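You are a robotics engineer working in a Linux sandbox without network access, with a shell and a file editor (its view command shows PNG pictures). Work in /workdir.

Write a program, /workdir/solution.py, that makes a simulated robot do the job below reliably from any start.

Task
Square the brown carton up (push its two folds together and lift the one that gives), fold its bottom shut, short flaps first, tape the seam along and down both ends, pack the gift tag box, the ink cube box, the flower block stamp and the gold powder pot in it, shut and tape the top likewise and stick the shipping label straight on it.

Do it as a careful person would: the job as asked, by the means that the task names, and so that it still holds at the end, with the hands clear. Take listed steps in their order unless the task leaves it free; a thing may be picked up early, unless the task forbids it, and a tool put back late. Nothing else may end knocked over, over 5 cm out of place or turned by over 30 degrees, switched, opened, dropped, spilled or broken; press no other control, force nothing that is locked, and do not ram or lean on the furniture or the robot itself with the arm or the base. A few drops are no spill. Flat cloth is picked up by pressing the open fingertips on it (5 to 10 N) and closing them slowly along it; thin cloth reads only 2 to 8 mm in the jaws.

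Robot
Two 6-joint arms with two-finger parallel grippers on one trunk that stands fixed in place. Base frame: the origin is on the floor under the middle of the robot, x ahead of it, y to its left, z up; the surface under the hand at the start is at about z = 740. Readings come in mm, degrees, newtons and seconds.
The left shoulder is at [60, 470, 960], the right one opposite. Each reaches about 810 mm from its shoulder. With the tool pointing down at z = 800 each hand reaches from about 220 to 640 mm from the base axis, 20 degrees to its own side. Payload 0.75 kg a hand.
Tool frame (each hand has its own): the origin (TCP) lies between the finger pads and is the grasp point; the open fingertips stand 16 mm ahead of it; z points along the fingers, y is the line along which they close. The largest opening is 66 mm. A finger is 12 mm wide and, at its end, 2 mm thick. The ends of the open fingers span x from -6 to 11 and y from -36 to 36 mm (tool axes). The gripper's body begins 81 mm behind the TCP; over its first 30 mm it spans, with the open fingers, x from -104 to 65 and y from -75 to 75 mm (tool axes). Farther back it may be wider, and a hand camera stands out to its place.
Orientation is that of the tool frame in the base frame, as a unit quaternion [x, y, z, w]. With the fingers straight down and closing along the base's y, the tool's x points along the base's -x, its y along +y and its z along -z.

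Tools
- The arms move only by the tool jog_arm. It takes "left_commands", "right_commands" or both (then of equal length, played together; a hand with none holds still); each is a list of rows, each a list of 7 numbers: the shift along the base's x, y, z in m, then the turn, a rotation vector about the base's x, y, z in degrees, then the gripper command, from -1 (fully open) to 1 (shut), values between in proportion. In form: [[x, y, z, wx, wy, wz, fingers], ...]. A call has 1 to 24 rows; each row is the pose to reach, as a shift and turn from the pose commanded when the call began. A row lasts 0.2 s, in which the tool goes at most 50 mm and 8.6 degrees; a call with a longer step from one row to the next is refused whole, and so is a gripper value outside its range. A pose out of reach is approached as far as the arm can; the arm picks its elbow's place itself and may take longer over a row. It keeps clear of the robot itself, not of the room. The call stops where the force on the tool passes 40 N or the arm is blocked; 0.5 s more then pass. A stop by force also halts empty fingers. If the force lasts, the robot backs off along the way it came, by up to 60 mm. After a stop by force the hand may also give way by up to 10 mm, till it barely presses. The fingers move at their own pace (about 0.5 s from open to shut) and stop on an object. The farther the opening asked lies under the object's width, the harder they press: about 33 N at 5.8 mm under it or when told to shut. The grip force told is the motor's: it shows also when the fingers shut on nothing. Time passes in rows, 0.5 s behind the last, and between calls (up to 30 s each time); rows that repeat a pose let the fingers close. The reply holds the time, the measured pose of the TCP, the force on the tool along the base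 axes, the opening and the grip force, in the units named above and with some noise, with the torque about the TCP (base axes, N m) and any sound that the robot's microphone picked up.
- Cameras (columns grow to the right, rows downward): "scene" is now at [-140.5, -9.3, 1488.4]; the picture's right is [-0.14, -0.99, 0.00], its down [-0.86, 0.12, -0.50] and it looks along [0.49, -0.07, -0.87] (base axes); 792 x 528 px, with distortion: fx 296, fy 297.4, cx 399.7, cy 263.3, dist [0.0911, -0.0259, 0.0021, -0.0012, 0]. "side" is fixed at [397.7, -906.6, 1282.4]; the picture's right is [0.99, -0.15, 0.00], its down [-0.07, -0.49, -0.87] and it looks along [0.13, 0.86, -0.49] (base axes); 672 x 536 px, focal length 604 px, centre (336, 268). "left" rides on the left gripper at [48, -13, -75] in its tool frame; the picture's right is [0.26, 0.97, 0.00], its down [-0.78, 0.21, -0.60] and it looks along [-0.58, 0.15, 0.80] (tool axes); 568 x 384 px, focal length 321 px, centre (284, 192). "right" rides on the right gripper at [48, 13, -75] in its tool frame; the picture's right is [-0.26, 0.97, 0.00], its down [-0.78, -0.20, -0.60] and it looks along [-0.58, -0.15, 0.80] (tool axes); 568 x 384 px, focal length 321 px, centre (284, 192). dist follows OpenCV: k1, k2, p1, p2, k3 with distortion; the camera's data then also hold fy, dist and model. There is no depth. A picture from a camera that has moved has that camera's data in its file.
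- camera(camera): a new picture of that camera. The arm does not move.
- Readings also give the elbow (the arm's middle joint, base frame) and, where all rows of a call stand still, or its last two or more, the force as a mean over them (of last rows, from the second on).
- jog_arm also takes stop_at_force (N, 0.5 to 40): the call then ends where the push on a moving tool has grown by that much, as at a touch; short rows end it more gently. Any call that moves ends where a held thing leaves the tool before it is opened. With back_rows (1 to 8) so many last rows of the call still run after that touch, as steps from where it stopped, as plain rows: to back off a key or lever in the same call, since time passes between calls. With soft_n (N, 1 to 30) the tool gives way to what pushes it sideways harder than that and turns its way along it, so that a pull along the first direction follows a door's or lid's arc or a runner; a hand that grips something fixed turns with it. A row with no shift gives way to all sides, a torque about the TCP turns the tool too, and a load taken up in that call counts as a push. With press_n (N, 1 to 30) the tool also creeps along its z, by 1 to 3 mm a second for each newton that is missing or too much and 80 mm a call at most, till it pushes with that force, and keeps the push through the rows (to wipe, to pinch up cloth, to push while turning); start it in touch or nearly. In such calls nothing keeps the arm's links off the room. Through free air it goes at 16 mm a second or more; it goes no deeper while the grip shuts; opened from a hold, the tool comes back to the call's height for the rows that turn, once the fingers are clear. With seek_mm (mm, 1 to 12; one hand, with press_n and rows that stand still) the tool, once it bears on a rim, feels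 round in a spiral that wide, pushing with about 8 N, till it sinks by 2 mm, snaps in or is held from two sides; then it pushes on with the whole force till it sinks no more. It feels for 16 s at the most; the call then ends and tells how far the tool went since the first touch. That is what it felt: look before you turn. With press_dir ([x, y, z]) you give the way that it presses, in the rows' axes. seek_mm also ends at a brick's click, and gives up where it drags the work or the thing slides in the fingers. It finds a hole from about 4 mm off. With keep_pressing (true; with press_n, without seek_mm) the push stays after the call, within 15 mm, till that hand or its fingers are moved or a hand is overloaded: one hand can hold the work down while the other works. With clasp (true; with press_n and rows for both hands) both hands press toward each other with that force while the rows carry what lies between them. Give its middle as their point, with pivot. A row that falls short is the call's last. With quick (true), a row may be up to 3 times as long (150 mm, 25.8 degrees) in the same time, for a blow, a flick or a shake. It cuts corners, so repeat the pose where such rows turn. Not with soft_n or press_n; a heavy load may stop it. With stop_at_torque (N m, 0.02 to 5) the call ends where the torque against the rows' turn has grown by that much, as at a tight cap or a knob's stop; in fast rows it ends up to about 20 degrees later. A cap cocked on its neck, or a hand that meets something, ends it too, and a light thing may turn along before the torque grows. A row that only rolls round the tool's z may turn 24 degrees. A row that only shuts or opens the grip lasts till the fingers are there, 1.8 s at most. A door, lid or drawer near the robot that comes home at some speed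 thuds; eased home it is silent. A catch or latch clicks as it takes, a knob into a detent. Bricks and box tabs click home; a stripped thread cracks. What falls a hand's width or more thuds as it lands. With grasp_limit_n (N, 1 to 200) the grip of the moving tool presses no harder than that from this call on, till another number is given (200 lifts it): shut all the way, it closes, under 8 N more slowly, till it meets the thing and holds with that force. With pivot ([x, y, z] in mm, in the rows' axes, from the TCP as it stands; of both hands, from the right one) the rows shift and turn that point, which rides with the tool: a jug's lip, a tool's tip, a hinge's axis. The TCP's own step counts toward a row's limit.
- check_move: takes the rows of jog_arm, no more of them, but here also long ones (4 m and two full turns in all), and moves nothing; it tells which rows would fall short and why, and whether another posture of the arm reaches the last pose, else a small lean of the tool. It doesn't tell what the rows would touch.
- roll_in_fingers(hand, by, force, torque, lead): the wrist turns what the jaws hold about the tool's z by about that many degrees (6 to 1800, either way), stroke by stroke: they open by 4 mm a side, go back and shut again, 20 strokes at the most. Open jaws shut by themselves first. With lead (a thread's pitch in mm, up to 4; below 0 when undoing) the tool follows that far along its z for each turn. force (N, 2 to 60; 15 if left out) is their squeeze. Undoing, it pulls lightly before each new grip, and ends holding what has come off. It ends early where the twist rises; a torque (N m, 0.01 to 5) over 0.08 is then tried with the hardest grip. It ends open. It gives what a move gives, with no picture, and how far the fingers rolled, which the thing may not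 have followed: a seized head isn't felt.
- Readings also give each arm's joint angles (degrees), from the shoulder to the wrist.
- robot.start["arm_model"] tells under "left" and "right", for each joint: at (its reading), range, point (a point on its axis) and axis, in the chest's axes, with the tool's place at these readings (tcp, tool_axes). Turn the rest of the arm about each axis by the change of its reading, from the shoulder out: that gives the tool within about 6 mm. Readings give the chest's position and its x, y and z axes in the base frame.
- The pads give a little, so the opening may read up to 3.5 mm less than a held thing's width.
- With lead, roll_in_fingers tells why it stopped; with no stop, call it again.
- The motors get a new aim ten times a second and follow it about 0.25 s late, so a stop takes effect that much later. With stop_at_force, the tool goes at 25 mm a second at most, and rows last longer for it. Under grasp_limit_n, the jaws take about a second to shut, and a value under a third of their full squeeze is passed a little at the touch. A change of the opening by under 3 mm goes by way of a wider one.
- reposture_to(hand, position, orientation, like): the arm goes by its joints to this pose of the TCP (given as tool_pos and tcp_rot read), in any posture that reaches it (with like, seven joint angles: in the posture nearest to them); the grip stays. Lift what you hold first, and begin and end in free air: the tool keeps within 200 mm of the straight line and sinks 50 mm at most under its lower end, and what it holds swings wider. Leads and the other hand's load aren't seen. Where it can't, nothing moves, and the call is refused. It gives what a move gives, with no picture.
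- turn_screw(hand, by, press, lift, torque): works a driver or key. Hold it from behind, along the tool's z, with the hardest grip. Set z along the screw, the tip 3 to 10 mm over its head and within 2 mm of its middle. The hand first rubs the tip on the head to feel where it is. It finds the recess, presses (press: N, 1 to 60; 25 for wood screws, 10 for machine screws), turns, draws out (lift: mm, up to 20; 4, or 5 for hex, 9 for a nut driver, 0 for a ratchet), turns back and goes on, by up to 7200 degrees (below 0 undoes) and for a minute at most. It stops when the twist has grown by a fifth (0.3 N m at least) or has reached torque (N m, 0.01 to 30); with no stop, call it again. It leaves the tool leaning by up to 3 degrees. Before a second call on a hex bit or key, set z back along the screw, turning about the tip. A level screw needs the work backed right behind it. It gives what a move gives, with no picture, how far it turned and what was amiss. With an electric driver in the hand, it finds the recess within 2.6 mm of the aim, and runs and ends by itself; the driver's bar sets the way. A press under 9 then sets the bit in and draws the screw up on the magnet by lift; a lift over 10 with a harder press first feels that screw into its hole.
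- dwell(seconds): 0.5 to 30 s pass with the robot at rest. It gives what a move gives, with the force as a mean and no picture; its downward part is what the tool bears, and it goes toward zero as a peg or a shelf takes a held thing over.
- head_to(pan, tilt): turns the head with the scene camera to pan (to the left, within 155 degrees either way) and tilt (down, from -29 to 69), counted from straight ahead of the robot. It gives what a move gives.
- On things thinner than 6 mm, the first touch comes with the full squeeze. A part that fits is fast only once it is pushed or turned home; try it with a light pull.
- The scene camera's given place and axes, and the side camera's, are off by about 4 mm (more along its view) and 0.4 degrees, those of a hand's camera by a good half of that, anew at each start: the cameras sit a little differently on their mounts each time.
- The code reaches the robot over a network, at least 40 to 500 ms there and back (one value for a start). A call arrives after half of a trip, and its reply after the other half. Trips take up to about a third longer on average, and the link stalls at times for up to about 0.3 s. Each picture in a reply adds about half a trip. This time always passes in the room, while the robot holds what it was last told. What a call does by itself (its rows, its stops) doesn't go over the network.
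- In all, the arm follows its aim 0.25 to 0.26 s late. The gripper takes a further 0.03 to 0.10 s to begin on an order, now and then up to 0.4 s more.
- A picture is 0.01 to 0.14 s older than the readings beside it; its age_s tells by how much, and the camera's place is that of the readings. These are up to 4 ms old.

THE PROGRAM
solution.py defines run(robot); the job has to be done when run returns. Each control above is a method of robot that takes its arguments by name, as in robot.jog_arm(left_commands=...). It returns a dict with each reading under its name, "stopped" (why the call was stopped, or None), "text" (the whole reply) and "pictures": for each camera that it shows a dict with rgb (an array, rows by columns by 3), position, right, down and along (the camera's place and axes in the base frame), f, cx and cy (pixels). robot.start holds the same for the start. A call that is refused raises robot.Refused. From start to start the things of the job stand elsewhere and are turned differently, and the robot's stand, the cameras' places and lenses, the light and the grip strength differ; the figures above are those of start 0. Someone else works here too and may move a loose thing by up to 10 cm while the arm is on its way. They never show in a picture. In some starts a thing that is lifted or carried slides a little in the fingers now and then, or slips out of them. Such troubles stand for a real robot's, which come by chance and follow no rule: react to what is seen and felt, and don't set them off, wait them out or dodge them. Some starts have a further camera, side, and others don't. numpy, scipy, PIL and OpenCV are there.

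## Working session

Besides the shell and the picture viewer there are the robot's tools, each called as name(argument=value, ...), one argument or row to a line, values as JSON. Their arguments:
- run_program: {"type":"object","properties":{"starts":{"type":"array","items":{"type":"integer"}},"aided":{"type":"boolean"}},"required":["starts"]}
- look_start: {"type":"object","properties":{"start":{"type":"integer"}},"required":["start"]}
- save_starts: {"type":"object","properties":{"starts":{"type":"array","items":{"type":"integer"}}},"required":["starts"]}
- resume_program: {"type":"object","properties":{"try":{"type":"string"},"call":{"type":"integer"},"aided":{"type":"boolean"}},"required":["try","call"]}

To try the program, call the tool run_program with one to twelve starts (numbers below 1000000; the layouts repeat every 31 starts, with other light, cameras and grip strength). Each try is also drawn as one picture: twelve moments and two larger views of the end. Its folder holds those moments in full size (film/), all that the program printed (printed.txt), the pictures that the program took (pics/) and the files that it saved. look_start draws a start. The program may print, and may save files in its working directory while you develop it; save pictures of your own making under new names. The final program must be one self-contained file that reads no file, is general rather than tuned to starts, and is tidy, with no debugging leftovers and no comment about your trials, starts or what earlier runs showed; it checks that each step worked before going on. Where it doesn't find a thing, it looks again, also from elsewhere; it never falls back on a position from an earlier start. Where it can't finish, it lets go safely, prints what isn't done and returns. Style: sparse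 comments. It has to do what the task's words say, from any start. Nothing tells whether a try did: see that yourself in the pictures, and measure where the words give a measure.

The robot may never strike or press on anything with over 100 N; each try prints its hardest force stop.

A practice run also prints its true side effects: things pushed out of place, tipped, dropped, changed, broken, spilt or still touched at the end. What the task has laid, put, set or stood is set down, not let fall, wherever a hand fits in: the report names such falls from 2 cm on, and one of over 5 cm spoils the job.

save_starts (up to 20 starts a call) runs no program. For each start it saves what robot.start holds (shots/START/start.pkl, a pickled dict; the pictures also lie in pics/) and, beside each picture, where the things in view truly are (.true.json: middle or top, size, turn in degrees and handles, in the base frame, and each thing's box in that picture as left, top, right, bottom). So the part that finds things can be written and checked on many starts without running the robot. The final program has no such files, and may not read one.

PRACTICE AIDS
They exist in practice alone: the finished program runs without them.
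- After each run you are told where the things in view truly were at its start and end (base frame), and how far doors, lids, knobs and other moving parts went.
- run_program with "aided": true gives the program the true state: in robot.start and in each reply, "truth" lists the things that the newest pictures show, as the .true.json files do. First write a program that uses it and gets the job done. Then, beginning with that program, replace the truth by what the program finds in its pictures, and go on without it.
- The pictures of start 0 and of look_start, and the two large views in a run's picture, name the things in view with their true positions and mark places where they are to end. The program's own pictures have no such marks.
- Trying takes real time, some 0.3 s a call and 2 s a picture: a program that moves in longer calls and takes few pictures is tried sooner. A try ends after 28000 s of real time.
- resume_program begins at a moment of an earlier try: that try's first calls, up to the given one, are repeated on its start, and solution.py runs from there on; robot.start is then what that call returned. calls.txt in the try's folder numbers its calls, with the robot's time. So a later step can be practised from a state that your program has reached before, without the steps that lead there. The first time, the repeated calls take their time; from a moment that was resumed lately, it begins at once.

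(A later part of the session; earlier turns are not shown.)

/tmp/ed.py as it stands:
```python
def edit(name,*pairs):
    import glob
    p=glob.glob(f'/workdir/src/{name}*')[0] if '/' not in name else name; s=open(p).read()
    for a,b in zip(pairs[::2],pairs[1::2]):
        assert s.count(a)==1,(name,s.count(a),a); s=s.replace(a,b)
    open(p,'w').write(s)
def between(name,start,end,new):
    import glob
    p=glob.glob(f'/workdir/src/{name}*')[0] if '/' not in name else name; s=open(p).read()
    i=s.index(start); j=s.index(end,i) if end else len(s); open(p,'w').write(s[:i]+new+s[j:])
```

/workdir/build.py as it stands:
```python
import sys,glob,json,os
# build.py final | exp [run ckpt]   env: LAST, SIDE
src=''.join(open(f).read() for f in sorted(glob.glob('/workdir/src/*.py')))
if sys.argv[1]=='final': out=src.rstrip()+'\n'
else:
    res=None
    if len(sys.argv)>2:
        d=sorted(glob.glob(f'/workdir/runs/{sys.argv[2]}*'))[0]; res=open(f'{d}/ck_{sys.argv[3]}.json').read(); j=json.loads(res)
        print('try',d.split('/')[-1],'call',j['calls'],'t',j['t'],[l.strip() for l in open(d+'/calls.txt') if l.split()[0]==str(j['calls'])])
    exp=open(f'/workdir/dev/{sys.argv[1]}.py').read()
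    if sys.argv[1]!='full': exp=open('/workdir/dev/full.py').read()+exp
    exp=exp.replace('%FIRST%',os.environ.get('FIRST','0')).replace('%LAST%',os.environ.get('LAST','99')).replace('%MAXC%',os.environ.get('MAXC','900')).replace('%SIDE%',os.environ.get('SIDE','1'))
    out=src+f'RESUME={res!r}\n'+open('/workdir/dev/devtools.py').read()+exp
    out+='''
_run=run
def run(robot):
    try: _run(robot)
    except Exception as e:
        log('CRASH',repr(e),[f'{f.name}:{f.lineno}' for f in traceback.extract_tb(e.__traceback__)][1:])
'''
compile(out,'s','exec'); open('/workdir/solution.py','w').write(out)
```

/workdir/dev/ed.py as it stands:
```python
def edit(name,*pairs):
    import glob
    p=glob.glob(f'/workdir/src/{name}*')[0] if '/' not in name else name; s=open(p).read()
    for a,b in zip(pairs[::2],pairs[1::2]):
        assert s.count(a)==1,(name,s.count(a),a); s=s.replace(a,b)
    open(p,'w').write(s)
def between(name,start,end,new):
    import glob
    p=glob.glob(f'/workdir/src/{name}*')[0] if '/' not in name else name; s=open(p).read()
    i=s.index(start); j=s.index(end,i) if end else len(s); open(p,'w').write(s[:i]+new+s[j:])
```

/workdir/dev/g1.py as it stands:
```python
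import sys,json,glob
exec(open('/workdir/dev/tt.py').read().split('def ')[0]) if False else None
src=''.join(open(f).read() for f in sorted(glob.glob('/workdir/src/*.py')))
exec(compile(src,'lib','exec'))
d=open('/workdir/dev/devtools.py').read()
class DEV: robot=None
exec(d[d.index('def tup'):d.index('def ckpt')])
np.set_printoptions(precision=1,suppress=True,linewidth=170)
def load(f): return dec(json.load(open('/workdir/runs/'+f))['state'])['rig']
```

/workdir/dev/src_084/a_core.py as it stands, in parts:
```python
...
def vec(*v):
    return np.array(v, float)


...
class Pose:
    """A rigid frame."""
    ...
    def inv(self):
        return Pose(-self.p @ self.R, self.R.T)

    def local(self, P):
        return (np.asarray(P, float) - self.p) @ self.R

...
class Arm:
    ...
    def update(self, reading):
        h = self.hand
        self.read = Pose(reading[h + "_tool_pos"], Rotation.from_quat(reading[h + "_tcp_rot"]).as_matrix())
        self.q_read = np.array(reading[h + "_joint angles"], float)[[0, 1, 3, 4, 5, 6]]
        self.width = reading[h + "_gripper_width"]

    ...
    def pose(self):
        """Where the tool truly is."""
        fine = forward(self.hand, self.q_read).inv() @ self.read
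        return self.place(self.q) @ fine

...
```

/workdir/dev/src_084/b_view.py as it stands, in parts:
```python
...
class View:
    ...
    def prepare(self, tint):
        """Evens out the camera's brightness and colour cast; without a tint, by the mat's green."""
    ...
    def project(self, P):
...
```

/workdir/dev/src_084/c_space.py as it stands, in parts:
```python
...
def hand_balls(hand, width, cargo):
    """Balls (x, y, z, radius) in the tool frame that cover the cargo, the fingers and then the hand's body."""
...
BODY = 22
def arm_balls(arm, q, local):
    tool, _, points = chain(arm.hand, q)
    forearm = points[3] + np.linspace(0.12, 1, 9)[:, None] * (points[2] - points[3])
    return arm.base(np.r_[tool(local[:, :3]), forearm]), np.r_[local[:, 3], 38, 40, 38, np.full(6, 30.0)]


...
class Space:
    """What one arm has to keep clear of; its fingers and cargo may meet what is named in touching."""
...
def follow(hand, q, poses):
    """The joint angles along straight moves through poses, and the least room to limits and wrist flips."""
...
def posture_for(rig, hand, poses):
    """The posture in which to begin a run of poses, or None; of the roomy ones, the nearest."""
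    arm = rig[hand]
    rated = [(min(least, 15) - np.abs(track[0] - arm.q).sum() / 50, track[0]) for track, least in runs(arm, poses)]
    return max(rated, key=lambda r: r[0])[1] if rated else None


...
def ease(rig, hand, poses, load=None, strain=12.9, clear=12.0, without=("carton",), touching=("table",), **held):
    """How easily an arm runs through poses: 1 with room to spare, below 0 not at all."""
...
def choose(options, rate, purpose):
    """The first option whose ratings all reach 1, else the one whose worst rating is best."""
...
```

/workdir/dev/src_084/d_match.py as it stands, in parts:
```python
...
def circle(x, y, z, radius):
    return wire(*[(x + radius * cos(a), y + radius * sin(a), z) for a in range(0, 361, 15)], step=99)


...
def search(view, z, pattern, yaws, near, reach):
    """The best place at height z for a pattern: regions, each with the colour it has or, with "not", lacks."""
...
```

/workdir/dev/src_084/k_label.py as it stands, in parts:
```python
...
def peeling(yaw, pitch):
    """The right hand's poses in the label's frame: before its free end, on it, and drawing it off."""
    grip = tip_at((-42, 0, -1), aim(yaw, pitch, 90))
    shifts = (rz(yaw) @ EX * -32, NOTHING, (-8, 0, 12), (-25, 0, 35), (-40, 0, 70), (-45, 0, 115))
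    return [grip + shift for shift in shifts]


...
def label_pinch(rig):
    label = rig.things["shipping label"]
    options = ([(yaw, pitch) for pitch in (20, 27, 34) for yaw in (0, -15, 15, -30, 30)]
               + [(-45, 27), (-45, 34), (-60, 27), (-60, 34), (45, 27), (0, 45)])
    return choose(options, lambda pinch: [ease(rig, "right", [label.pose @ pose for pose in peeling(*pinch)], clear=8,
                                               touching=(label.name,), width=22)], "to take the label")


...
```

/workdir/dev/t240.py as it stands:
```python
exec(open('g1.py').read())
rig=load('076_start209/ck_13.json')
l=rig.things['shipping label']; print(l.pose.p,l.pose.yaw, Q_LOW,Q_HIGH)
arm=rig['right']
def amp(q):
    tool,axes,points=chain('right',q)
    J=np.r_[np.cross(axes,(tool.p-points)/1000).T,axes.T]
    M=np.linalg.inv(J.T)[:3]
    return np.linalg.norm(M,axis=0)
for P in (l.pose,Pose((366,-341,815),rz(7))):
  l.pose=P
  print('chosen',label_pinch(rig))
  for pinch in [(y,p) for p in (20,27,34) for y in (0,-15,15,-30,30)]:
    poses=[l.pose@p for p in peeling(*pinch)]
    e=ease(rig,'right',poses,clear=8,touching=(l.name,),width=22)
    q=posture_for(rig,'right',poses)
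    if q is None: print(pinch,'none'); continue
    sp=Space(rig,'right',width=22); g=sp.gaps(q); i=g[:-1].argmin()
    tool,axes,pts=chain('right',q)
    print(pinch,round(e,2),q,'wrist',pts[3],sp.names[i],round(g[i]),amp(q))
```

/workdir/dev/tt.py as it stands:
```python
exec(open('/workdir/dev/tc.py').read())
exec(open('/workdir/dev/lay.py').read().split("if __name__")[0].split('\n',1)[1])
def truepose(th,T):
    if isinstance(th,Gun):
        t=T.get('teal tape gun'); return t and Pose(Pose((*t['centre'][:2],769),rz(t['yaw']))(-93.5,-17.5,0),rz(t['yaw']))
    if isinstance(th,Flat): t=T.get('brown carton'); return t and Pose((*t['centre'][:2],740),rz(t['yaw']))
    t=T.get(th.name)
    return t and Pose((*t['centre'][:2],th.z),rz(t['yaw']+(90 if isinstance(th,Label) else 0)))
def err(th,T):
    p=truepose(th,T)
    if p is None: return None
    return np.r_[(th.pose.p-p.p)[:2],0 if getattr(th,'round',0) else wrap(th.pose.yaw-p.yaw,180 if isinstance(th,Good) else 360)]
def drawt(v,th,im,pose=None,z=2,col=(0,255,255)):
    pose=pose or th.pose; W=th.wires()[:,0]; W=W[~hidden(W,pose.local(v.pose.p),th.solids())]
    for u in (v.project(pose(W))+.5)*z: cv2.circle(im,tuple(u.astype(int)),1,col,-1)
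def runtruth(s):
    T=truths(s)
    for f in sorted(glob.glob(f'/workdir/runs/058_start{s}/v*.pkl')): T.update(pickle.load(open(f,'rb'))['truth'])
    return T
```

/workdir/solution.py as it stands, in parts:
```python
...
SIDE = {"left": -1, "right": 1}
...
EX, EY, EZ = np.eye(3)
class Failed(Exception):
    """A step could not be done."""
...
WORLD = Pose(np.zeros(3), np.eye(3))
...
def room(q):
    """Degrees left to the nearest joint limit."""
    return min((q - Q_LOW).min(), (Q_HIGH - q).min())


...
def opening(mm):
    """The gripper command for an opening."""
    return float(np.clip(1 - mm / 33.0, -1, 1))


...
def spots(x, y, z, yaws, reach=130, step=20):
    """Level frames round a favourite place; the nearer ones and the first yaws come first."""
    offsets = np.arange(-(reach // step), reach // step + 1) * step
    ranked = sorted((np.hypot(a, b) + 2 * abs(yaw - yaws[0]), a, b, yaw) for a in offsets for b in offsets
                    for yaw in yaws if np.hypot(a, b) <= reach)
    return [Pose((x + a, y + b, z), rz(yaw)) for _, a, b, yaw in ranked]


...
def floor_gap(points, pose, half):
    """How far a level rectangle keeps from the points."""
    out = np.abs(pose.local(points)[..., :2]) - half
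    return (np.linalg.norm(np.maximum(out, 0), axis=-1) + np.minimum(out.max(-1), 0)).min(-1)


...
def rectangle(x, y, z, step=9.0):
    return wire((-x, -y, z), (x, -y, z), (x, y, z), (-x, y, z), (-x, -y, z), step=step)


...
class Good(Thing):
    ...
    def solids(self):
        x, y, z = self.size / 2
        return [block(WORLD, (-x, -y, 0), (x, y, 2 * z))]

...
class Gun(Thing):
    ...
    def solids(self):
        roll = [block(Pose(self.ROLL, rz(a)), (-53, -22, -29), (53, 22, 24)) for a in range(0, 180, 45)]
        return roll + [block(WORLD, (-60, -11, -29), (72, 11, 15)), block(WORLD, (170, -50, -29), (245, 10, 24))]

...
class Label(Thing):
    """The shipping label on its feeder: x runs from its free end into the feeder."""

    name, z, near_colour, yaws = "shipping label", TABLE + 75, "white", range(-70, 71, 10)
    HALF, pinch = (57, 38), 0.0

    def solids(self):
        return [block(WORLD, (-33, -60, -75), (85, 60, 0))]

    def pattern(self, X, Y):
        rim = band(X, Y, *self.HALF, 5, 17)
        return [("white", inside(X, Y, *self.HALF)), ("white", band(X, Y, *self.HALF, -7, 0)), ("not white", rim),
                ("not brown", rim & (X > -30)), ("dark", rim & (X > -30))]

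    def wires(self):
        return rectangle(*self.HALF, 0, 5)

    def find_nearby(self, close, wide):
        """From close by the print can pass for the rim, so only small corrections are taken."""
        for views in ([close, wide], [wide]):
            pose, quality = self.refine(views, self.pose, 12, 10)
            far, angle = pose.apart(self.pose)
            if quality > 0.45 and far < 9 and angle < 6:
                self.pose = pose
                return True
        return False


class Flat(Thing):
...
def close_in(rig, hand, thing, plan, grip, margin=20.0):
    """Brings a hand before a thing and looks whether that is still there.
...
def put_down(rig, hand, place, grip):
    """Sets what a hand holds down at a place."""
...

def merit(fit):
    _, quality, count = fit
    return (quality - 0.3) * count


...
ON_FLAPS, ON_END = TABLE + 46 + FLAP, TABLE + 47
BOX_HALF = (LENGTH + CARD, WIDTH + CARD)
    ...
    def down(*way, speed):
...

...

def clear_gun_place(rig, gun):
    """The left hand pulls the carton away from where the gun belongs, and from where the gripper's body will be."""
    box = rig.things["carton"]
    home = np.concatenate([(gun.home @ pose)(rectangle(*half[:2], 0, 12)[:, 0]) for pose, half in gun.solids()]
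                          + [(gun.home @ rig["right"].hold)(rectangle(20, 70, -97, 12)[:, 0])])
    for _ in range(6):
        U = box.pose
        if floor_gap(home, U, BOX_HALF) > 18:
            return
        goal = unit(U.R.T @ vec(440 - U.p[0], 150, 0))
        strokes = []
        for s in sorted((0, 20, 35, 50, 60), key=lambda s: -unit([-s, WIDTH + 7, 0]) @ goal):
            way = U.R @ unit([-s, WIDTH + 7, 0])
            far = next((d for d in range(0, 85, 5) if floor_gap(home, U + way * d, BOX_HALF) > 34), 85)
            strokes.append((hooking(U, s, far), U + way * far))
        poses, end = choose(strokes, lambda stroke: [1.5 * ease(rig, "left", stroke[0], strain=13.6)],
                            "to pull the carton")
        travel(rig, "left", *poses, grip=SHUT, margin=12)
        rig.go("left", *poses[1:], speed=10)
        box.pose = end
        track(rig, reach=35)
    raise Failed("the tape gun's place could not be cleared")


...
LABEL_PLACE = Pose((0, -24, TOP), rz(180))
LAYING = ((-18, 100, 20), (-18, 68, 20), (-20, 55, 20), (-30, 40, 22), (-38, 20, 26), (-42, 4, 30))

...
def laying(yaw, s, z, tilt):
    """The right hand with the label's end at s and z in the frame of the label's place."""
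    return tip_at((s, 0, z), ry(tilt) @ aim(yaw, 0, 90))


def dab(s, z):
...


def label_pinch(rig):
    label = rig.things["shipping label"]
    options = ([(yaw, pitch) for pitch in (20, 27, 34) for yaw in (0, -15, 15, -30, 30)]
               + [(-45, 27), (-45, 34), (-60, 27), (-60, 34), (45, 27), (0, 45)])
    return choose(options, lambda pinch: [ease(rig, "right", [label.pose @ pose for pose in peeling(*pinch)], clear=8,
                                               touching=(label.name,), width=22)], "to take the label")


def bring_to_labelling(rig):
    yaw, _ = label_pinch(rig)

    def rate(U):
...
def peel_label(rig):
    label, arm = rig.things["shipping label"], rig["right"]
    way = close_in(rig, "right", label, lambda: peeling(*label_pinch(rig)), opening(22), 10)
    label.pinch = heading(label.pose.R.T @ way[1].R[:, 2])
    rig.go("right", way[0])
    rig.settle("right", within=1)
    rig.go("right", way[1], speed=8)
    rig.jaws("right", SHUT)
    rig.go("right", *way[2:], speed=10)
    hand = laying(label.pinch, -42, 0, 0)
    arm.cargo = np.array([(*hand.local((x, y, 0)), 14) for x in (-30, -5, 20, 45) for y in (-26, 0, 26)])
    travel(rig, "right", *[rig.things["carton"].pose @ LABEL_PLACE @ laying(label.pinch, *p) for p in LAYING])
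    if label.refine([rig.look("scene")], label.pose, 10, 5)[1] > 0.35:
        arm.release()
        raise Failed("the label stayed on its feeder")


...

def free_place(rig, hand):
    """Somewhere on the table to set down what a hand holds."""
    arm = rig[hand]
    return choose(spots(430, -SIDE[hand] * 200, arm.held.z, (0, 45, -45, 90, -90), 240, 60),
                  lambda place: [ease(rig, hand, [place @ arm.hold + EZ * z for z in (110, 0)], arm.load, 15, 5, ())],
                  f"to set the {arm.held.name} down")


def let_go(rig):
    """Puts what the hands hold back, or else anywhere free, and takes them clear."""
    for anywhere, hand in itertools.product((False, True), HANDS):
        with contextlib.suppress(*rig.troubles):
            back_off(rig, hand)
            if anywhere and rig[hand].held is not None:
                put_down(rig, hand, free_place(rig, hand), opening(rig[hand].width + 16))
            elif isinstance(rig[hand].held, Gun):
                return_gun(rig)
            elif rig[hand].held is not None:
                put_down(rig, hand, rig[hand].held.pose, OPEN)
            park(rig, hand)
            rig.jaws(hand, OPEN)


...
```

```bash
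cd /workdir/dev && sed -i 's/ck_13/ck_12/; s/for P in (l.pose,Pose((366,-341,815),rz(7))):/for P in (l.pose,Pose((360,-341,815),rz(7))):/; s/for pinch in \[(y,p) for p in (20,27,34) for y in (0,-15,15,-30,30)\]:/for pinch in [(0,34),(-15,27),(-30,20),(-30,27),(-30,34),(-45,27),(-45,34),(-60,27),(-60,34),(45,27),(0,45)]:/' t240.py && python3 t240.py; grep -n "CKPT 12" -A12 ../runs/076_start209/log.txt | cut -c1-200;  grep -n "CKPT 13" -B6 ../runs/076_start209/log.txt | cut -c1-200; tail -5 ../runs/076_start209/log.txt | cut -c1-200; sed -n '/def rest_pose/,/^def /p' ../src/*.py
```

```text
[ 367.1 -344.8  815. ] 6.371148745726766 [-175. -104.   22. -173. -105. -173.] [175.  70. 178. 173. 126. 173.]
chosen (-60, 27)
(0, 34) -1 [ 59.5  15.5 169.7  50.6 -59.2  94.8] wrist [ 115.9 -375.   934.5] room -24 [9.1 8.9 3.4 9.7 5.8 8.2]
(-15, 27) -1 [ 74.2  23.5 159.6  81.3 -63.4  93.4] wrist [ 103.1 -317.9  911.7] room -26 [6.3 6.2 3.4 7.  1.  7. ]
(-30, 20) -1 [ 77.   30.8 146.6 101.6 -70.5  87.2] wrist [ 109.1 -257.3  887.4] room -16 [4.6 4.7 3.6 4.8 1.  4.9]
(-30, 27) -1 [ 74.3  24.3 148.2 101.6 -64.3  81.7] wrist [ 118.7 -261.4  911.6] room -17 [4.6 4.8 3.5 5.1 1.1 5.3]
(-30, 34) -1 [ 70.7  18.  149.3 102.7 -57.9  74.9] wrist [ 131.  -266.8  934.3] room -16 [4.6 4.9 3.5 5.3 1.5 5.8]
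(-45, 27) 0.5 [ 71.1  27.2 136.6 116.4 -69.4  73.6] wrist [ 148.5 -211.   911.5] room 3 [3.7 4.  3.7 3.6 2.  3.9]
(-45, 34) 0.55 [ 68.5  21.9 138.1 118.  -63.8  68.6] wrist [ 159.  -219.3  934.2] room 3 [3.7 4.1 3.7 3.7 2.3 4.2]
(-60, 27) 1.37 [ 66.5  31.2 125.1 127.6 -76.5  68.9] wrist [ 190.3 -169.9  911.4] room 12 [3.1 3.6 3.9 2.7 2.4 3.1]
(-60, 34) 2.6 [ 64.5  26.3 127.1 129.4 -71.1  65.3] wrist [ 198.2 -180.6  934.2] shipping label 20 [3.1 3.6 3.9 2.7 2.6 3.2]
(45, 27) -1 [-23.8  24.1 163.2 -71.7 -65.   82.2] wrist [ 187.1 -526.1  912. ] room 14 [7.2 6.9 3.4 7.7 2.4 7.4]
(0, 45) -0.07 [ 50.    0.6 166.9  54.8 -36.8  75.4] wrist [ 142.1 -372.   966.4] room -4 [ 7.8  7.9  3.4 12.6  4.9 11.2]
chosen (-60, 27)
(0, 34) -1 [ 62.9  15.6 170.2  53.  -59.3  95.5] wrist [ 109.1 -374.   934.5] room -24 [9.3 9.1 3.4 9.9 5.6 8.6]
(-15, 27) -1 [ 76.9  23.6 159.8  83.3 -63.3  93.6] wrist [  95.7 -317.   911.7] room -33 [6.4 6.3 3.4 7.1 0.8 7.1]
(-30, 20) -1 [ 79.1  30.8 146.7 103.  -70.5  87.4] wrist [ 101.  -256.3  887.4] room -23 [4.6 4.7 3.6 4.9 1.1 4.9]
(-30, 27) -1 [ 76.4  24.2 148.5 103.  -64.4  81.9] wrist [ 110.7 -260.4  911.6] room -24 [4.6 4.8 3.5 5.1 1.2 5.3]
(-30, 34) -1 [ 72.9  17.9 149.6 104.  -58.2  75.2] wrist [ 123.  -265.6  934.3] room -24 [4.7 4.9 3.5 5.3 1.6 5.7]
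(-45, 27) -0.23 [ 72.9  27.1 136.9 117.4 -69.6  74. ] wrist [ 139.9 -209.6  911.5] room -6 [3.7 4.  3.7 3.6 2.1 3.9]
(-45, 34) -0.19 [ 70.3  21.8 138.5 118.9 -64.   69. ] wrist [ 150.5 -217.8  934.2] room -5 [3.7 4.1 3.7 3.7 2.3 4.1]
(-60, 27) 1.37 [ 68.1  31.  125.5 128.4 -76.6  69.4] wrist [ 181.3 -168.1  911.4] room 12 [3.1 3.6 3.9 2.7 2.5 3. ]
(-60, 34) 2.34 [ 66.1  26.1 127.5 130.1 -71.2  65.8] wrist [ 189.3 -178.7  934.2] shipping label 20 [3.1 3.6 3.9 2.7 2.6 3.2]
(45, 27) -1 [-24.   24.4 164.2 -71.9 -65.3  80.8] wrist [ 182.  -524.2  912. ] room 9 [7.5 7.2 3.4 7.9 2.5 7.7]
(0, 45) -0.4 [ 52.8   0.3 167.5  56.9 -37.3  75.4] wrist [ 135.2 -370.7  966.4] room -7 [ 8.   8.1  3.4 12.8  4.7 11.5]
[472 1294s] <genexpr>:1499 shipping label True [ 367.1 -343.8] 6 d1 true None
[478 1311s] DONE 13 peel the label off real 2238
[481 1319s] stick_label:2484 q0.45 n120 d6 box [408.  30.] y-80 s0 [90, 90, 90, 90]
[506 1370s] stick_label:2502 q0.52 n157 d2 box [410.  30.] y-80 s0 [90, 90, 90, 90]
[507 1370s] DONE 14 stick it on real 2326
def rest_pose(hand):
    return Pose((330, -SIDE[hand] * 520, 1060), aim(0))


def survey_pose(hand, spot, yaw, pitch, roll, distance):
```

```bash
cd /workdir/dev && cat > t240.py <<'E'
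exec(open('g1.py').read())
import pickle,re
seen={}
for f in sorted(glob.glob('/workdir/runs/0[678]*_start*/ck_12.json')):
    s=int(re.search(r'start(\d+)',f)[1]); seen[s%31]=f
for k,f in sorted(seen.items()):
    try: rig=load(f.split('runs/')[1])
    except Exception as e: print(k,'ERR',e); continue
    l=rig.things['shipping label']
    for a in rig.arms.values(): a.adrift=False
    def gaps(pinch):
        poses=[l.pose@p for p in peeling(*pinch)]
        q=posture_for(rig,'right',poses); tr,least=follow('right',q,[rig['right'].base.inv()@p for p in poses])
        sp=Space(rig,'right',('carton',),(l.name,),False,width=22); G=np.array([sp.gaps(q) for q in tr]).min(0); d={}
        for n,g in zip(sp.names,G): d[n]=min(d.get(n,999),int(g))
        return {n:g for n,g in d.items() if g<35},int(least)
    p=label_pinch(rig)
    options=([(yaw, pitch) for pitch in (20, 27, 34) for yaw in (0, -15, 15, -30, 30)]+[(-45, 27), (-45, 34), (-60, 27), (-60, 34), (45, 27), (0, 45)])
    p2=choose(options, lambda pinch: [ease(rig, "right", [l.pose @ pose for pose in peeling(*pinch)], clear=20,touching=(l.name,), width=22)], "")
    print(k,f[14:26],l.pose.p[:2],round(l.pose.yaw),p,gaps(p),'' if p2==p else f'-> {p2} {gaps(p2)}')
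E
timeout 250 python3 t240.py; ls ../runs/076_start209/v47*
```

```text
0 083_start155 [ 470.6 -467.4] -16 (0, 20) ({'room': 17}, 16) -> (-15, 20) ({}, 25)
1 080_start218 [ 455.5 -440.2] -22 (0, 20) ({'room': 24}, 23) 
2 080_start219 [ 564.2 -439.7] -9 (0, 20) ({}, 30) 
3 081_start220 [ 369.9 -413.5] 20 (30, 20) ({'room': 20}, 18) 
4 080_start221 [ 463.9 -447.3] 0 (-30, 20) ({'room': 34, 'tape gun': 26}, 22) 
5 080_start222 [ 376.5 -347.9] -4 (-45, 27) ({'room': 12, 'tape gun': 29}, 18) -> (-45, 34) ({'room': 27}, 22)
6 080_start223 [ 459.  -298.2] 0 (0, 20) ({'room': 20}, 25) 
7 070_start69/ [ 492.4 -457.2] 1 (0, 20) ({'room': 12}, 14) -> (-15, 20) ({'room': 19}, 17)
8 069_start39/ [ 418.2 -305.3] -22 (15, 20) ({'room': 8}, 30) -> (15, 27) ({'room': 24}, 29)
9 071_start40/ [ 443.1 -410.8] 6 (-30, 20) ({'room': 16}, 20) -> (-30, 27) ({'room': 30}, 21)
10 083_start227 [ 368.8 -405.6] -9 (-45, 27) ({'room': 12}, 30) -> (-45, 34) ({'room': 27}, 23)
11 071_start42/ [ 455.8 -383.4] -7 (0, 20) ({'room': 20}, 18) 
12 071_start74/ [ 361.7 -407.6] 2 (-60, 27) ({'room': 12, 'tape gun': 28}, 30) -> (-60, 34) ({'room': 20}, 30)
13 070_start44/ [ 441.4 -383.2] -5 (0, 20) ({'room': 11}, 14) -> (0, 27) ({'room': 19}, 16)
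14 083_start231 [ 465.  -316.9] 18 (0, 20) ({'room': 7}, 14) -> (-15, 20) ({'room': 22}, 19)
15 076_start201 [ 497.3 -407.2] -19 (0, 20) ({}, 30) 
16 076_start202 [ 504.7 -407.5] 8 (0, 20) ({'room': 26}, 18) 
17 083_start234 [ 393.3 -352.2] -22 (0, 27) ({'room': 10}, 30) -> (-15, 34) ({'room': 27}, 29)
18 076_start204 [ 457.9 -447.6] 10 (15, 20) ({'room': 16}, 16) -> (30, 20) ({}, 26)
19 076_start205 [ 463.6 -314. ] 29 (0, 20) ({'room': 18}, 16) -> (15, 20) ({}, 22)
20 072_start51/ [ 459.7 -388.7] 22 (15, 20) ({'room': 34}, 21) 
21 076_start207 [ 463.6 -302.1] 14 (0, 20) ({'room': 23}, 17) 
22 072_start53/ [ 461.5 -396.2] 0 (-15, 20) ({'room': 22}, 20) 
23 076_start209 [ 367.1 -344.8] 6 (-60, 27) ({'room': 12, 'tape gun': 25}, 16) -> (-60, 34) ({'room': 27}, 20)
24 076_start210 [ 463.1 -472.6] 1 (-30, 20) ({'room': 28}, 18) 
25 083_start149 [ 422.2 -351.5] 9 (-15, 20) ({'room': 10}, 15) -> (-15, 34) ({'room': 29}, 18)
26 083_start150 [ 404.3 -453.1] -21 (-30, 27) ({'room': 16, 'tape gun': 21}, 26) -> (-30, 34) ({'room': 32, 'tape gun': 34}, 30)
27 083_start151 [ 452.9 -293.1] -16 (0, 20) ({'room': 21}, 31) 
28 083_start152 [ 468.5 -343.1] 0 (0, 20) ({'room': 22}, 20) 
29 083_start153 [ 526.1 -466.7] -24 (0, 20) ({}, 30) 
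30 083_start154 [ 394.5 -318.8] -4 (-30, 27) ({'room': 12}, 26) -> (-30, 34) ({'room': 22}, 30)
../runs/076_start209/v471_right.jpg
../runs/076_start209/v471_right.pkl
../runs/076_start209/v472_scene.jpg
../runs/076_start209/v472_scene.pkl
../runs/076_start209/v478_scene.jpg
../runs/076_start209/v478_scene.pkl
```

```bash
cd /workdir/dev && cat > t2.py <<'E'
exec(open('g1.py').read())
import pickle
def lv(f):
    d=pickle.load(open(f,'rb')); v=object.__new__(View); v.__dict__.update(d); v.pose=Pose(*d['pose']); v.prepare(d['tint']); return v
rig=load('076_start209/ck_12.json'); arm=rig['right']
v=lv('/workdir/runs/076_start209/v472_scene.pkl'); q=v.arms['right'][3]
C,R=arm_balls(arm,q,hand_balls('right',22,None))
sp=Space(rig,'right',width=22)
out = np.abs(C @ sp.axes - sp.middles[:, None]) - sp.halves[:, None]
g = np.linalg.norm(np.maximum(out, 0), axis=2) + np.minimum(out.max(2), 0) - R
for i,j in zip(*np.nonzero(g<40)): 
    if sp.names[i]!='shipping label': print(sp.names[i],i,j,C[j],R[j],round(g[i,j]))
l=rig.things['shipping label']; print(v.arms['right'][0]-(l.pose@peeling(-60,27)[0]).p)
im=cv2.resize(v.rgb[230:480,400:792,::-1],None,fx=3,fy=3,interpolation=cv2.INTER_CUBIC); im=np.clip(255*(im/255.)**0.6,0,255).astype(np.uint8)
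for c,r in zip(C[-BODY-9:],R[-BODY-9:]):
    u=(v.project(c)-[400,230])*3; cv2.circle(im,tuple(map(int,u)),int(r*v.focal[0]/v.pose.local(c)[2]*3),(0,255,0),1)
for y in range(-500,-100,10):
    u=(v.project(vec(175,y,835))-[400,230])*3; cv2.circle(im,tuple(map(int,u)),2,(0,0,255),-1)
cv2.imwrite('/workdir/dev/o.png',im)
E
python3 t2.py
```

```text
room 1 28 [ 221.3 -226.6  810.5] 16.0 30
room 1 29 [ 226.8 -234.   828.6] 16.0 36
room 1 44 [ 215.9 -222.9  882.1] 29.0 33
room 1 45 [ 202.4 -196.4  897.1] 29.0 39
room 1 47 [ 178.3 -247.7  883.4] 17.0 31
room 1 48 [ 156.6 -273.8  872.5] 26.0 12
room 1 49 [ 159.8 -278.2  883.2] 26.0 22
tape gun 36 35 [ 235.8 -215.9  810.5] 16.0 31
[-0.4  0.  -0.5]
```

View /workdir/dev/o.png

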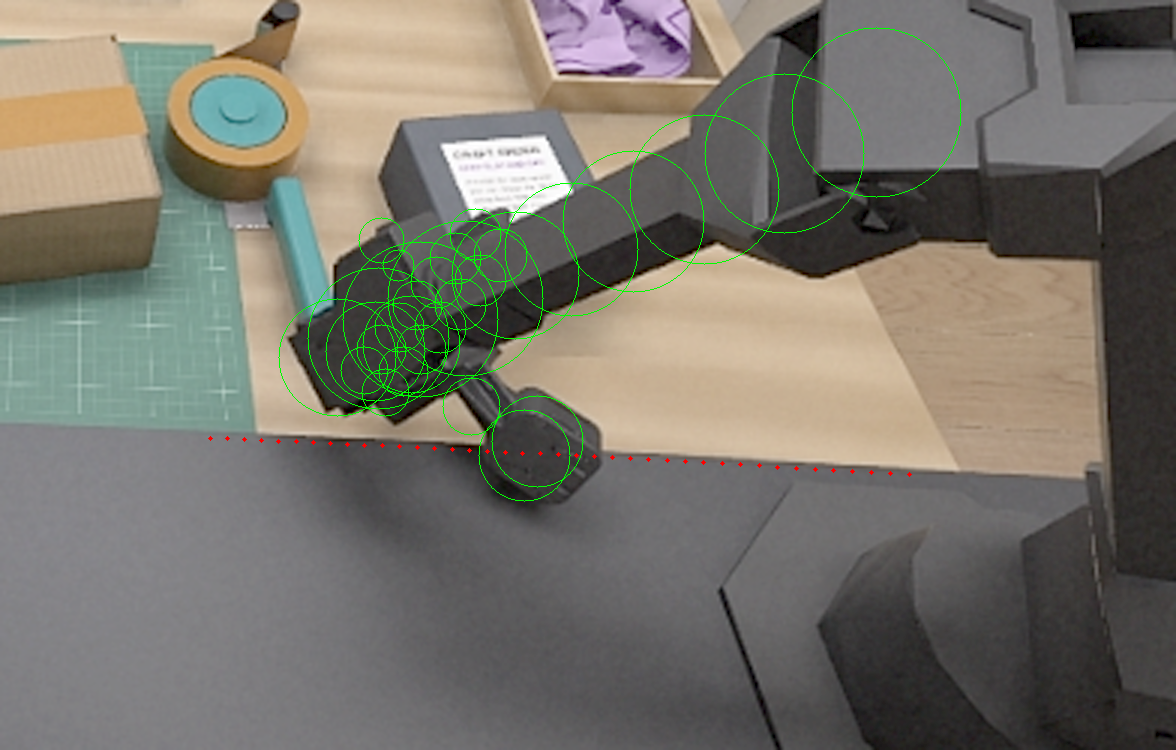

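```bash
cd /workdir && python3 - <<'E'
import cv2,glob,numpy as np
ims=[]
for s in range(236,248):
    f=sorted(glob.glob(f'runs/084_start{s}/pics/*_scene.png'))[-1]; im=cv2.imread(f)
    im=cv2.resize(im[215:345,310:510],None,fx=2.2,fy=2.2,interpolation=cv2.INTER_CUBIC); im=np.clip(255*(im/255.)**0.8,0,255).astype(np.uint8); cv2.putText(im,str(s),(5,20),0,0.7,(0,255,255),2); ims.append(im)
cv2.imwrite('dev/o.png',np.vstack([np.hstack(ims[i:i+3]) for i in range(0,12,3)]))
E
sed -n '/^def take_gun/,/^def /p' src/i_tape.py; ls runs/084_start243/pics | grep png | tail -14
```

```text
def take_gun(rig):
    """Grips the gun's handle close to the roll; the caller lifts it."""
    gun, arm, chosen = rig.things["tape gun"], rig["right"], []

    def way(lean, aside, _):
        return [Pose((57, 0, -1), rx(aside)) @ Pose(EZ * z, ry(-lean) @ aim(180)) for z in (60, 38, 0)]

    def rate(style):
        yield 1 if style[2] == 44 else 0.35 - abs(style[1]) / 100
        yield ease(rig, "right", [gun.pose @ pose for pose in way(*style)], clear=5, without=(gun.name,),
                   width=style[2])

    def plan():
        styles = [(lean, aside, width) for aside, width in ((0, 44), (0, 35), (-8, 35), (8, 35), (-16, 35), (16, 35))
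                  for lean in (45, 40, 35, 30)]
        chosen[:] = choose(styles, rate, "to take the tape gun")
        return way(*chosen)

    _, near, grip = close_in(rig, "right", gun, plan, opening(44))
    rig.go("right", near, grip=opening(chosen[2]))
    rig.settle("right")
    rig.go("right", grip, speed=10)
    rig.jaws("right", SHUT, 4)
    require(14 < arm.width < 30, "the tape gun was not gripped")
    carry_gun(rig, Pose(gun.pose.local(arm.pose.p) * vec(1, 0, 1), ry(-chosen[0]) @ aim(180)))
    arm.held, gun.home = rig.things.pop("tape gun"), gun.home or gun.pose


def check_hold(rig):
481_scene.png
487_scene.png
488_scene.png
513_scene.png
514_scene.png
519_scene.png
536_scene.png
542_scene.png
547_right.png
548_scene.png
555_scene.png
557_scene.png
584_scene.png
585_scene.png
```

View /workdir/dev/o.png

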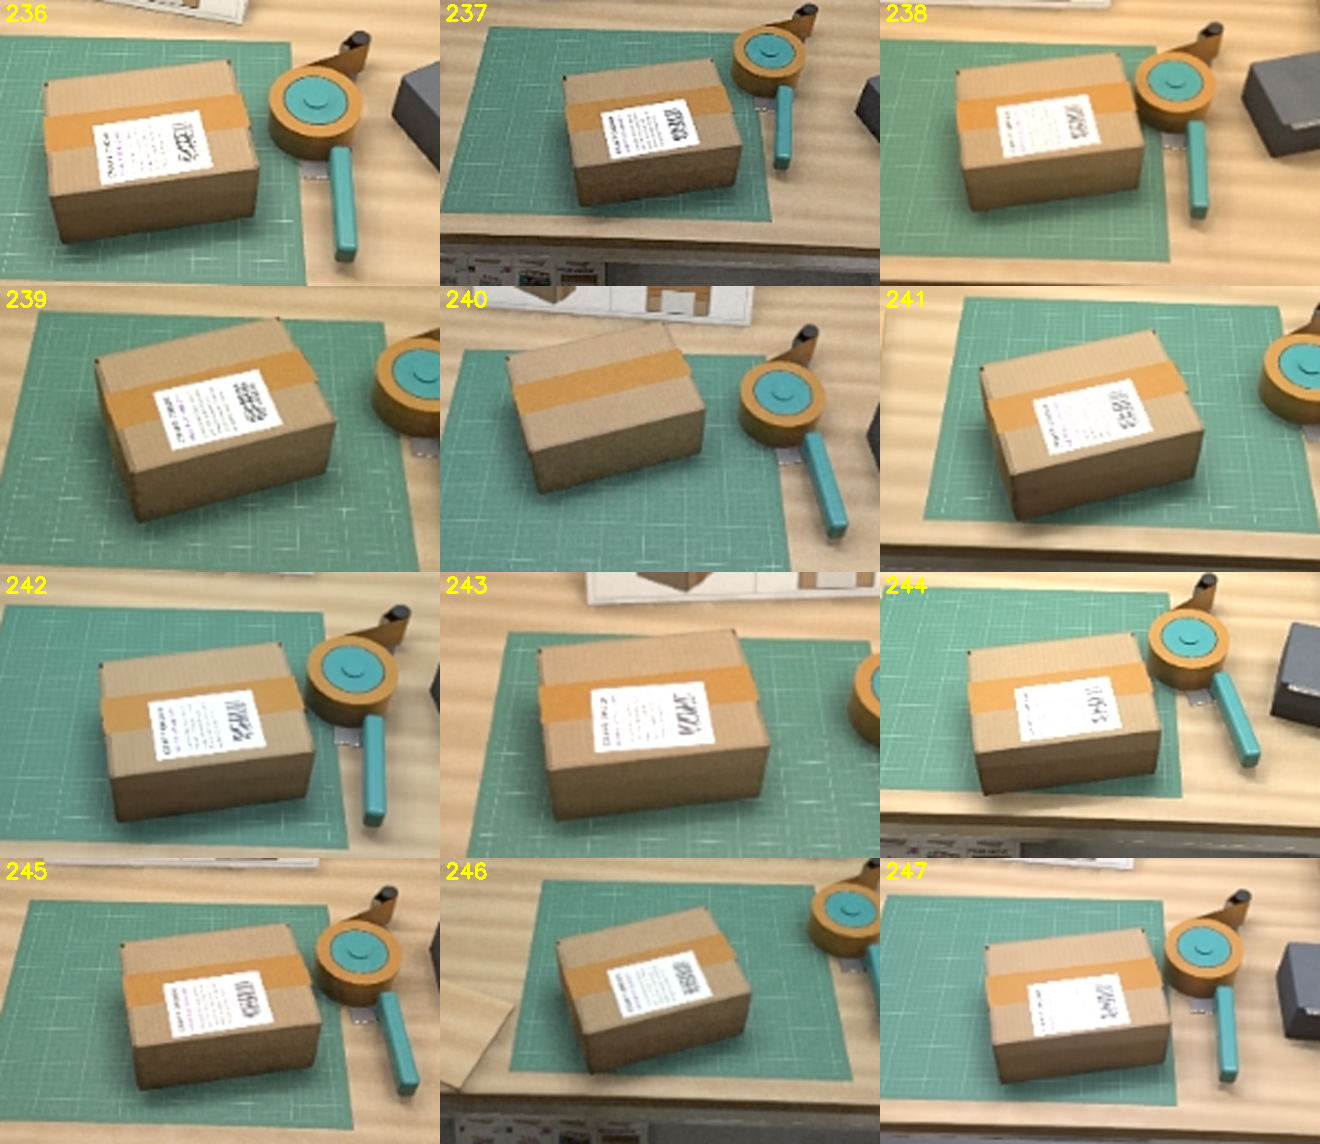

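```bash
cd /workdir/dev && cat > e_tmp.py <<'E'
from ed import *
edit('k_',
'''LAYING = ((-18, 100, 20),''','''MOTOR = np.array([(-88.0, 0, -122, 37)])
LAYING = ((-18, 100, 20),''',
'''def label_pinch(rig):
    label = rig.things["shipping label"]
    options = ([(yaw, pitch) for pitch in (20, 27, 34) for yaw in (0, -15, 15, -30, 30)]
               + [(-45, 27), (-45, 34), (-60, 27), (-60, 34), (45, 27), (0, 45)])
    return choose(options, lambda pinch: [ease(rig, "right", [label.pose @ pose for pose in peeling(*pinch)], clear=8,
                                               touching=(label.name,), width=22)], "to take the label")
''','''def label_pinch(rig):
    """The gripper's motor passes low over the robot's platform here, so it is given extra room."""
    label = rig.things["shipping label"]

    def rate(pinch):
        yield ease(rig, "right", [label.pose @ pose for pose in peeling(*pinch)], clear=label.clear,
                   touching=(label.name,), width=22, cargo=MOTOR)

    return choose([(yaw, pitch) for pitch in (20, 27, 33) for yaw in (0, -15, 15, -30, 30)]
                  + [(yaw, pitch) for yaw in (-45, -60, 45) for pitch in (27, 33)] + [(0, 45)], rate, "to take the label")
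''',
'''    way = close_in(rig, "right", label, lambda: peeling(*label_pinch(rig)), opening(22), 10)
''','''    try:
        way = close_in(rig, "right", label, lambda: peeling(*label_pinch(rig)), opening(22), 10)
    except Stopped:
        label.clear += 8
        raise
''')
edit('f_','''    HALF, pinch = (57, 38), 0.0''','''    HALF, pinch, clear = (57, 38), 0.0, 8''',
'''def merit(fit):''','''def free_place(rig, hand, near, turns, reach, step):
    """The nearest place on the table where what a hand holds can be set down."""
    arm = rig[hand]
    return choose(spots(*near.p, [near.yaw + turn for turn in turns], reach, step),
                  lambda place: [ease(rig, hand, [place @ arm.hold + EZ * z for z in (110, 0)], arm.load, 15, 5, ())],
                  f"to set the {arm.held.name} down")


def merit(fit):''')
edit('z_','''def free_place(rig, hand):
    """Somewhere on the table to set down what a hand holds."""
    arm = rig[hand]
    return choose(spots(430, -SIDE[hand] * 200, arm.held.z, (0, 45, -45, 90, -90), 240, 60),
                  lambda place: [ease(rig, hand, [place @ arm.hold + EZ * z for z in (110, 0)], arm.load, 15, 5, ())],
                  f"to set the {arm.held.name} down")


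''','',
'''                put_down(rig, hand, free_place(rig, hand), opening(rig[hand].width + 16))
''','''                middle = Pose((430, -SIDE[hand] * 200, rig[hand].held.z), WORLD.R)
                place = free_place(rig, hand, middle, (0, 45, -45, 90, -90), 240, 60)
                put_down(rig, hand, place, opening(rig[hand].width + 16))
''')
edit('i_','''    """The left hand pulls the carton away from where the gun belongs, and from where the gripper's body will be."""
''','''    """The left hand pulls the carton away from where the gun belongs, and from where the gripper's body will be.

    Returns that place, or one just beside it where the carton cannot be pulled."""
''',
'''        if floor_gap(home, U, BOX_HALF) > 18:
            return
''','''        if floor_gap(home, U, BOX_HALF) > 18:
            return gun.home
''',
'''        poses, end = choose(strokes, lambda stroke: [1.5 * ease(rig, "left", stroke[0], strain=13.6)],
                            "to pull the carton")
''','''        try:
            poses, end = choose(strokes, lambda stroke: [1.5 * ease(rig, "left", stroke[0], strain=13.6)],
                                "to pull the carton")
        except Failed:
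            break
''',
'''    raise Failed("the tape gun's place could not be cleared")
''','''    return free_place(rig, "right", gun.home, (0, -6, 6, -12, 12), 30, 10)
''',
'''        clear_gun_place(rig, gun)
        put_down(rig, "right", gun.home, opening(44))
''','''        put_down(rig, "right", clear_gun_place(rig, gun), opening(44))
''')
E
python3 e_tmp.py && cd .. && python3 build.py final && python3 dev/lint.py; awk 'length>120{print FILENAME": "FNR}' solution.py; grep -n "clear_gun_place" src/*.py
cd dev && cat > t240.py <<'E'
exec(open('g1.py').read())
import pickle,re
seen={}
for f in sorted(glob.glob('/workdir/runs/0[678]*_start*/ck_12.json')):
    s=int(re.search(r'start(\d+)',f)[1]); seen[s%31]=f
for k,f in sorted(seen.items()):
    rig=load(f.split('runs/')[1])
    l=rig.things['shipping label']
    def gaps(pinch):
        poses=[l.pose@p for p in peeling(*pinch)]
        q=posture_for(rig,'right',poses); tr,least=follow('right',q,[rig['right'].base.inv()@p for p in poses])
        sp=Space(rig,'right',('carton',),(l.name,),False,width=22,cargo=MOTOR); G=np.array([sp.gaps(q) for q in tr]).min(0); d={}
        for n,g in zip(sp.names,G): d[n]=min(d.get(n,999),int(g))
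        return {n:g for n,g in d.items() if g<25},int(least)
    p=label_pinch(rig)
    options=([(yaw, pitch) for pitch in (20, 27, 34) for yaw in (0, -15, 15, -30, 30)]+[(-45, 27), (-45, 34), (-60, 27), (-60, 34), (45, 27), (0, 45)])
    p2=choose(options, lambda pinch: [ease(rig, "right", [l.pose @ pose for pose in peeling(*pinch)], clear=8,touching=(l.name,), width=22)], "")
    if p!=p2: print(k,f[14:26],l.pose.p[:2],round(l.pose.yaw),p2,gaps(p2),'->',p,gaps(p))
E
timeout 200 python3 t240.py
```

```text
once: ['__add__', '__call__', '__matmul__', '__sub__', '__getitem__']
undefined: set()
attrs never read: set()
solution.py: 2558
src/i_tape.py:215:def clear_gun_place(rig, gun):
src/i_tape.py:251:        put_down(rig, "right", clear_gun_place(rig, gun), opening(44))
5 080_start222 [ 376.5 -347.9] -4 (-45, 27) ({'room': 4}, 18) -> (-45, 33) ({'room': 17}, 21)
8 069_start39/ [ 418.2 -305.3] -22 (15, 20) ({'room': 4}, 30) -> (30, 20) ({'room': 12}, 22)
10 083_start227 [ 368.8 -405.6] -9 (-45, 27) ({'room': 4}, 30) -> (-45, 33) ({'room': 17}, 22)
12 071_start74/ [ 361.7 -407.6] 2 (-60, 27) ({'room': 4}, 30) -> (-60, 33) ({'room': 9}, 30)
17 083_start234 [ 393.3 -352.2] -22 (0, 27) ({'room': 4}, 30) -> (0, 33) ({'room': 11}, 30)
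23 076_start209 [ 367.1 -344.8] 6 (-60, 27) ({'room': 4}, 16) -> (-60, 33) ({'room': 17}, 19)
25 083_start149 [ 422.2 -351.5] 9 (-15, 20) ({'room': 6}, 15) -> (-15, 27) ({'room': 18}, 16)
30 083_start154 [ 394.5 -318.8] -4 (-30, 27) ({'room': 4}, 26) -> (-30, 33) ({'room': 17}, 29)
```

```bash
cd /workdir/dev && cat > e_tmp.py <<'E'
from ed import *
edit('k_',
'''    return choose([(yaw, pitch) for pitch in (20, 27, 33) for yaw in (0, -15, 15, -30, 30)]
                  + [(yaw, pitch) for yaw in (-45, -60, 45) for pitch in (27, 33)] + [(0, 45)], rate, "to take the label")
''','''    options = ([(yaw, pitch) for pitch in (20, 27, 33) for yaw in (0, -15, 15, -30, 30)]
               + [(yaw, pitch) for yaw in (-45, -60, 45) for pitch in (27, 33)] + [(0, 45)])
    return choose(options, rate, "to take the label")
''')
E
python3 e_tmp.py && cd .. && python3 build.py final && python3 dev/lint.py; awk 'length>120{print FILENAME": "FNR}' solution.py; diff dev/final_084.py solution.py | head -150
cd dev && cat > t3.py <<'E'
exec(open('g1.py').read())
import time
rig=load('083_start150/ck_10.json'); gun=rig['right'].held; box=rig.things['carton']; U=box.pose
print(gun.home.p,gun.home.yaw,U.p,U.yaw)
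home = np.concatenate([(gun.home @ pose)(rectangle(*half[:2], 0, 12)[:, 0]) for pose, half in gun.solids()])
for d in ((0,0,0),(0,20,0),(0,40,0),(0,60,0),(0,-15,0),(-40,0,0)):
    box.pose=U+vec(*d); t=time.time()
    try: p=free_place(rig,'right',gun.home,(0,-6,6,-12,12),30,10); print(d,round(floor_gap(home,box.pose,BOX_HALF)),p.p-gun.home.p,round(p.yaw-gun.home.yaw),round(time.time()-t,1))
    except Failed as e: print(d,round(floor_gap(home,box.pose,BOX_HALF)),e,round(time.time()-t,1))
box.pose=U
print(free_place(rig,'right',Pose((430,-200,gun.z),WORLD.R),(0,45,-45,90,-90),240,60).p)
# labelling places with the changed pinches
import re
for f in ('080_start222','069_start39','083_start227','071_start74','083_start234','076_start209','083_start149','083_start154'):
    rig=load(f+'/ck_12.json'); yaw,_=label_pinch(rig)
    def rate(U):
        place = U @ LABEL_PLACE
        yield ease(rig, "right", [place @ laying(yaw, *p) for p in LAYING + ((-120, 50, 30),)], clear=4, width=12)
        yield ease(rig, "left", [place @ dab(100, 80), place @ dab(35, 0), place @ dab(-50, 0)])
    U=choose(spots(430, 10, ON_END, (-80, -70, -90), 100),rate,''); print(f,yaw,U.p,round(U.yaw),np.array(list(rate(U))))
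E
timeout 200 python3 t3.py
```

```text
once: ['__add__', '__sub__', '__call__', '__matmul__', '__getitem__']
undefined: set()
attrs never read: set()
1380c1380
<     HALF, pinch = (57, 38), 0.0
---
>     HALF, pinch, clear = (57, 38), 0.0, 8
1555a1556,1563
> def free_place(rig, hand, near, turns, reach, step):
>     """The nearest place on the table where what a hand holds can be set down."""
>     arm = rig[hand]
>     return choose(spots(*near.p, [near.yaw + turn for turn in turns], reach, step),
>                   lambda place: [ease(rig, hand, [place @ arm.hold + EZ * z for z in (110, 0)], arm.load, 15, 5, ())],
>                   f"to set the {arm.held.name} down")
> 
> 
2222c2230,2232
<     """The left hand pulls the carton away from where the gun belongs, and from where the gripper's body will be."""
---
>     """The left hand pulls the carton away from where the gun belongs, and from where the gripper's body will be.
> 
>     Returns that place, or one just beside it where the carton cannot be pulled."""
2229c2239
<             return
---
>             return gun.home
2236,2237c2246,2250
<         poses, end = choose(strokes, lambda stroke: [1.5 * ease(rig, "left", stroke[0], strain=13.6)],
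<                             "to pull the carton")
---
>         try:
>             poses, end = choose(strokes, lambda stroke: [1.5 * ease(rig, "left", stroke[0], strain=13.6)],
>                                 "to pull the carton")
>         except Failed:
>             break
2242c2255
<     raise Failed("the tape gun's place could not be cleared")
---
>     return free_place(rig, "right", gun.home, (0, -6, 6, -12, 12), 30, 10)
2252,2253c2265
<         clear_gun_place(rig, gun)
<         put_down(rig, "right", gun.home, opening(44))
---
>         put_down(rig, "right", clear_gun_place(rig, gun), opening(44))
2516a2529
> MOTOR = np.array([(-88.0, 0, -122, 37)])
2536a2550
>     """The gripper's motor passes low over the robot's platform here, so it is given extra room."""
2538,2541c2552,2559
<     options = ([(yaw, pitch) for pitch in (20, 27, 34) for yaw in (0, -15, 15, -30, 30)]
<                + [(-45, 27), (-45, 34), (-60, 27), (-60, 34), (45, 27), (0, 45)])
<     return choose(options, lambda pinch: [ease(rig, "right", [label.pose @ pose for pose in peeling(*pinch)], clear=8,
<                                                touching=(label.name,), width=22)], "to take the label")
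---
> 
>     def rate(pinch):
>         yield ease(rig, "right", [label.pose @ pose for pose in peeling(*pinch)], clear=label.clear,
>                    touching=(label.name,), width=22, cargo=MOTOR)
> 
>     options = ([(yaw, pitch) for pitch in (20, 27, 33) for yaw in (0, -15, 15, -30, 30)]
>                + [(yaw, pitch) for yaw in (-45, -60, 45) for pitch in (27, 33)] + [(0, 45)])
>     return choose(options, rate, "to take the label")
2557c2575,2579
<     way = close_in(rig, "right", label, lambda: peeling(*label_pinch(rig)), opening(22), 10)
---
>     try:
>         way = close_in(rig, "right", label, lambda: peeling(*label_pinch(rig)), opening(22), 10)
>     except Stopped:
>         label.clear += 8
>         raise
2696,2703d2717
< def free_place(rig, hand):
<     """Somewhere on the table to set down what a hand holds."""
<     arm = rig[hand]
<     return choose(spots(430, -SIDE[hand] * 200, arm.held.z, (0, 45, -45, 90, -90), 240, 60),
<                   lambda place: [ease(rig, hand, [place @ arm.hold + EZ * z for z in (110, 0)], arm.load, 15, 5, ())],
<                   f"to set the {arm.held.name} down")
< 
< 
2710c2724,2726
<                 put_down(rig, hand, free_place(rig, hand), opening(rig[hand].width + 16))
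---
>                 middle = Pose((430, -SIDE[hand] * 200, rig[hand].held.z), WORLD.R)
>                 place = free_place(rig, hand, middle, (0, 45, -45, 90, -90), 240, 60)
>                 put_down(rig, hand, place, opening(rig[hand].width + 16))
[ 324.6 -277.6  769. ] -8.201465260549009 [ 432.5 -101.   787. ] -33.84818793945574
(0, 0, 0) -1 [-10. -10.   0.] -6 0.8
(0, 20, 0) 15 [-10. -10.   0.] -6 0.8
(0, 40, 0) 34 [-10. -10.   0.] -6 0.8
(0, 60, 0) 54 [-10. -10.   0.] -6 0.8
(0, -15, 0) -13 [-10. -10.   0.] -6 0.9
(-40, 0, 0) -4 [-10. -10.   0.] -6 0.9
[ 370. -320.  769.]
080_start222 -45 [430.  10. 787.] -80 [2.6 2.1]
069_start39 30 [430.  10. 787.] -90 [1.3 2.1]
083_start227 -45 [430.  10. 787.] -80 [2.6 2.1]
071_start74 -60 [430.  10. 787.] -80 [2.6 2.1]
083_start234 0 [430.  10. 787.] -80 [2.4 2.1]
076_start209 -60 [430.  10. 787.] -80 [2.6 2.1]
083_start149 -15 [430.  10. 787.] -80 [2.6 2.1]
083_start154 -30 [430.  10. 787.] -80 [2.6 2.2]
```

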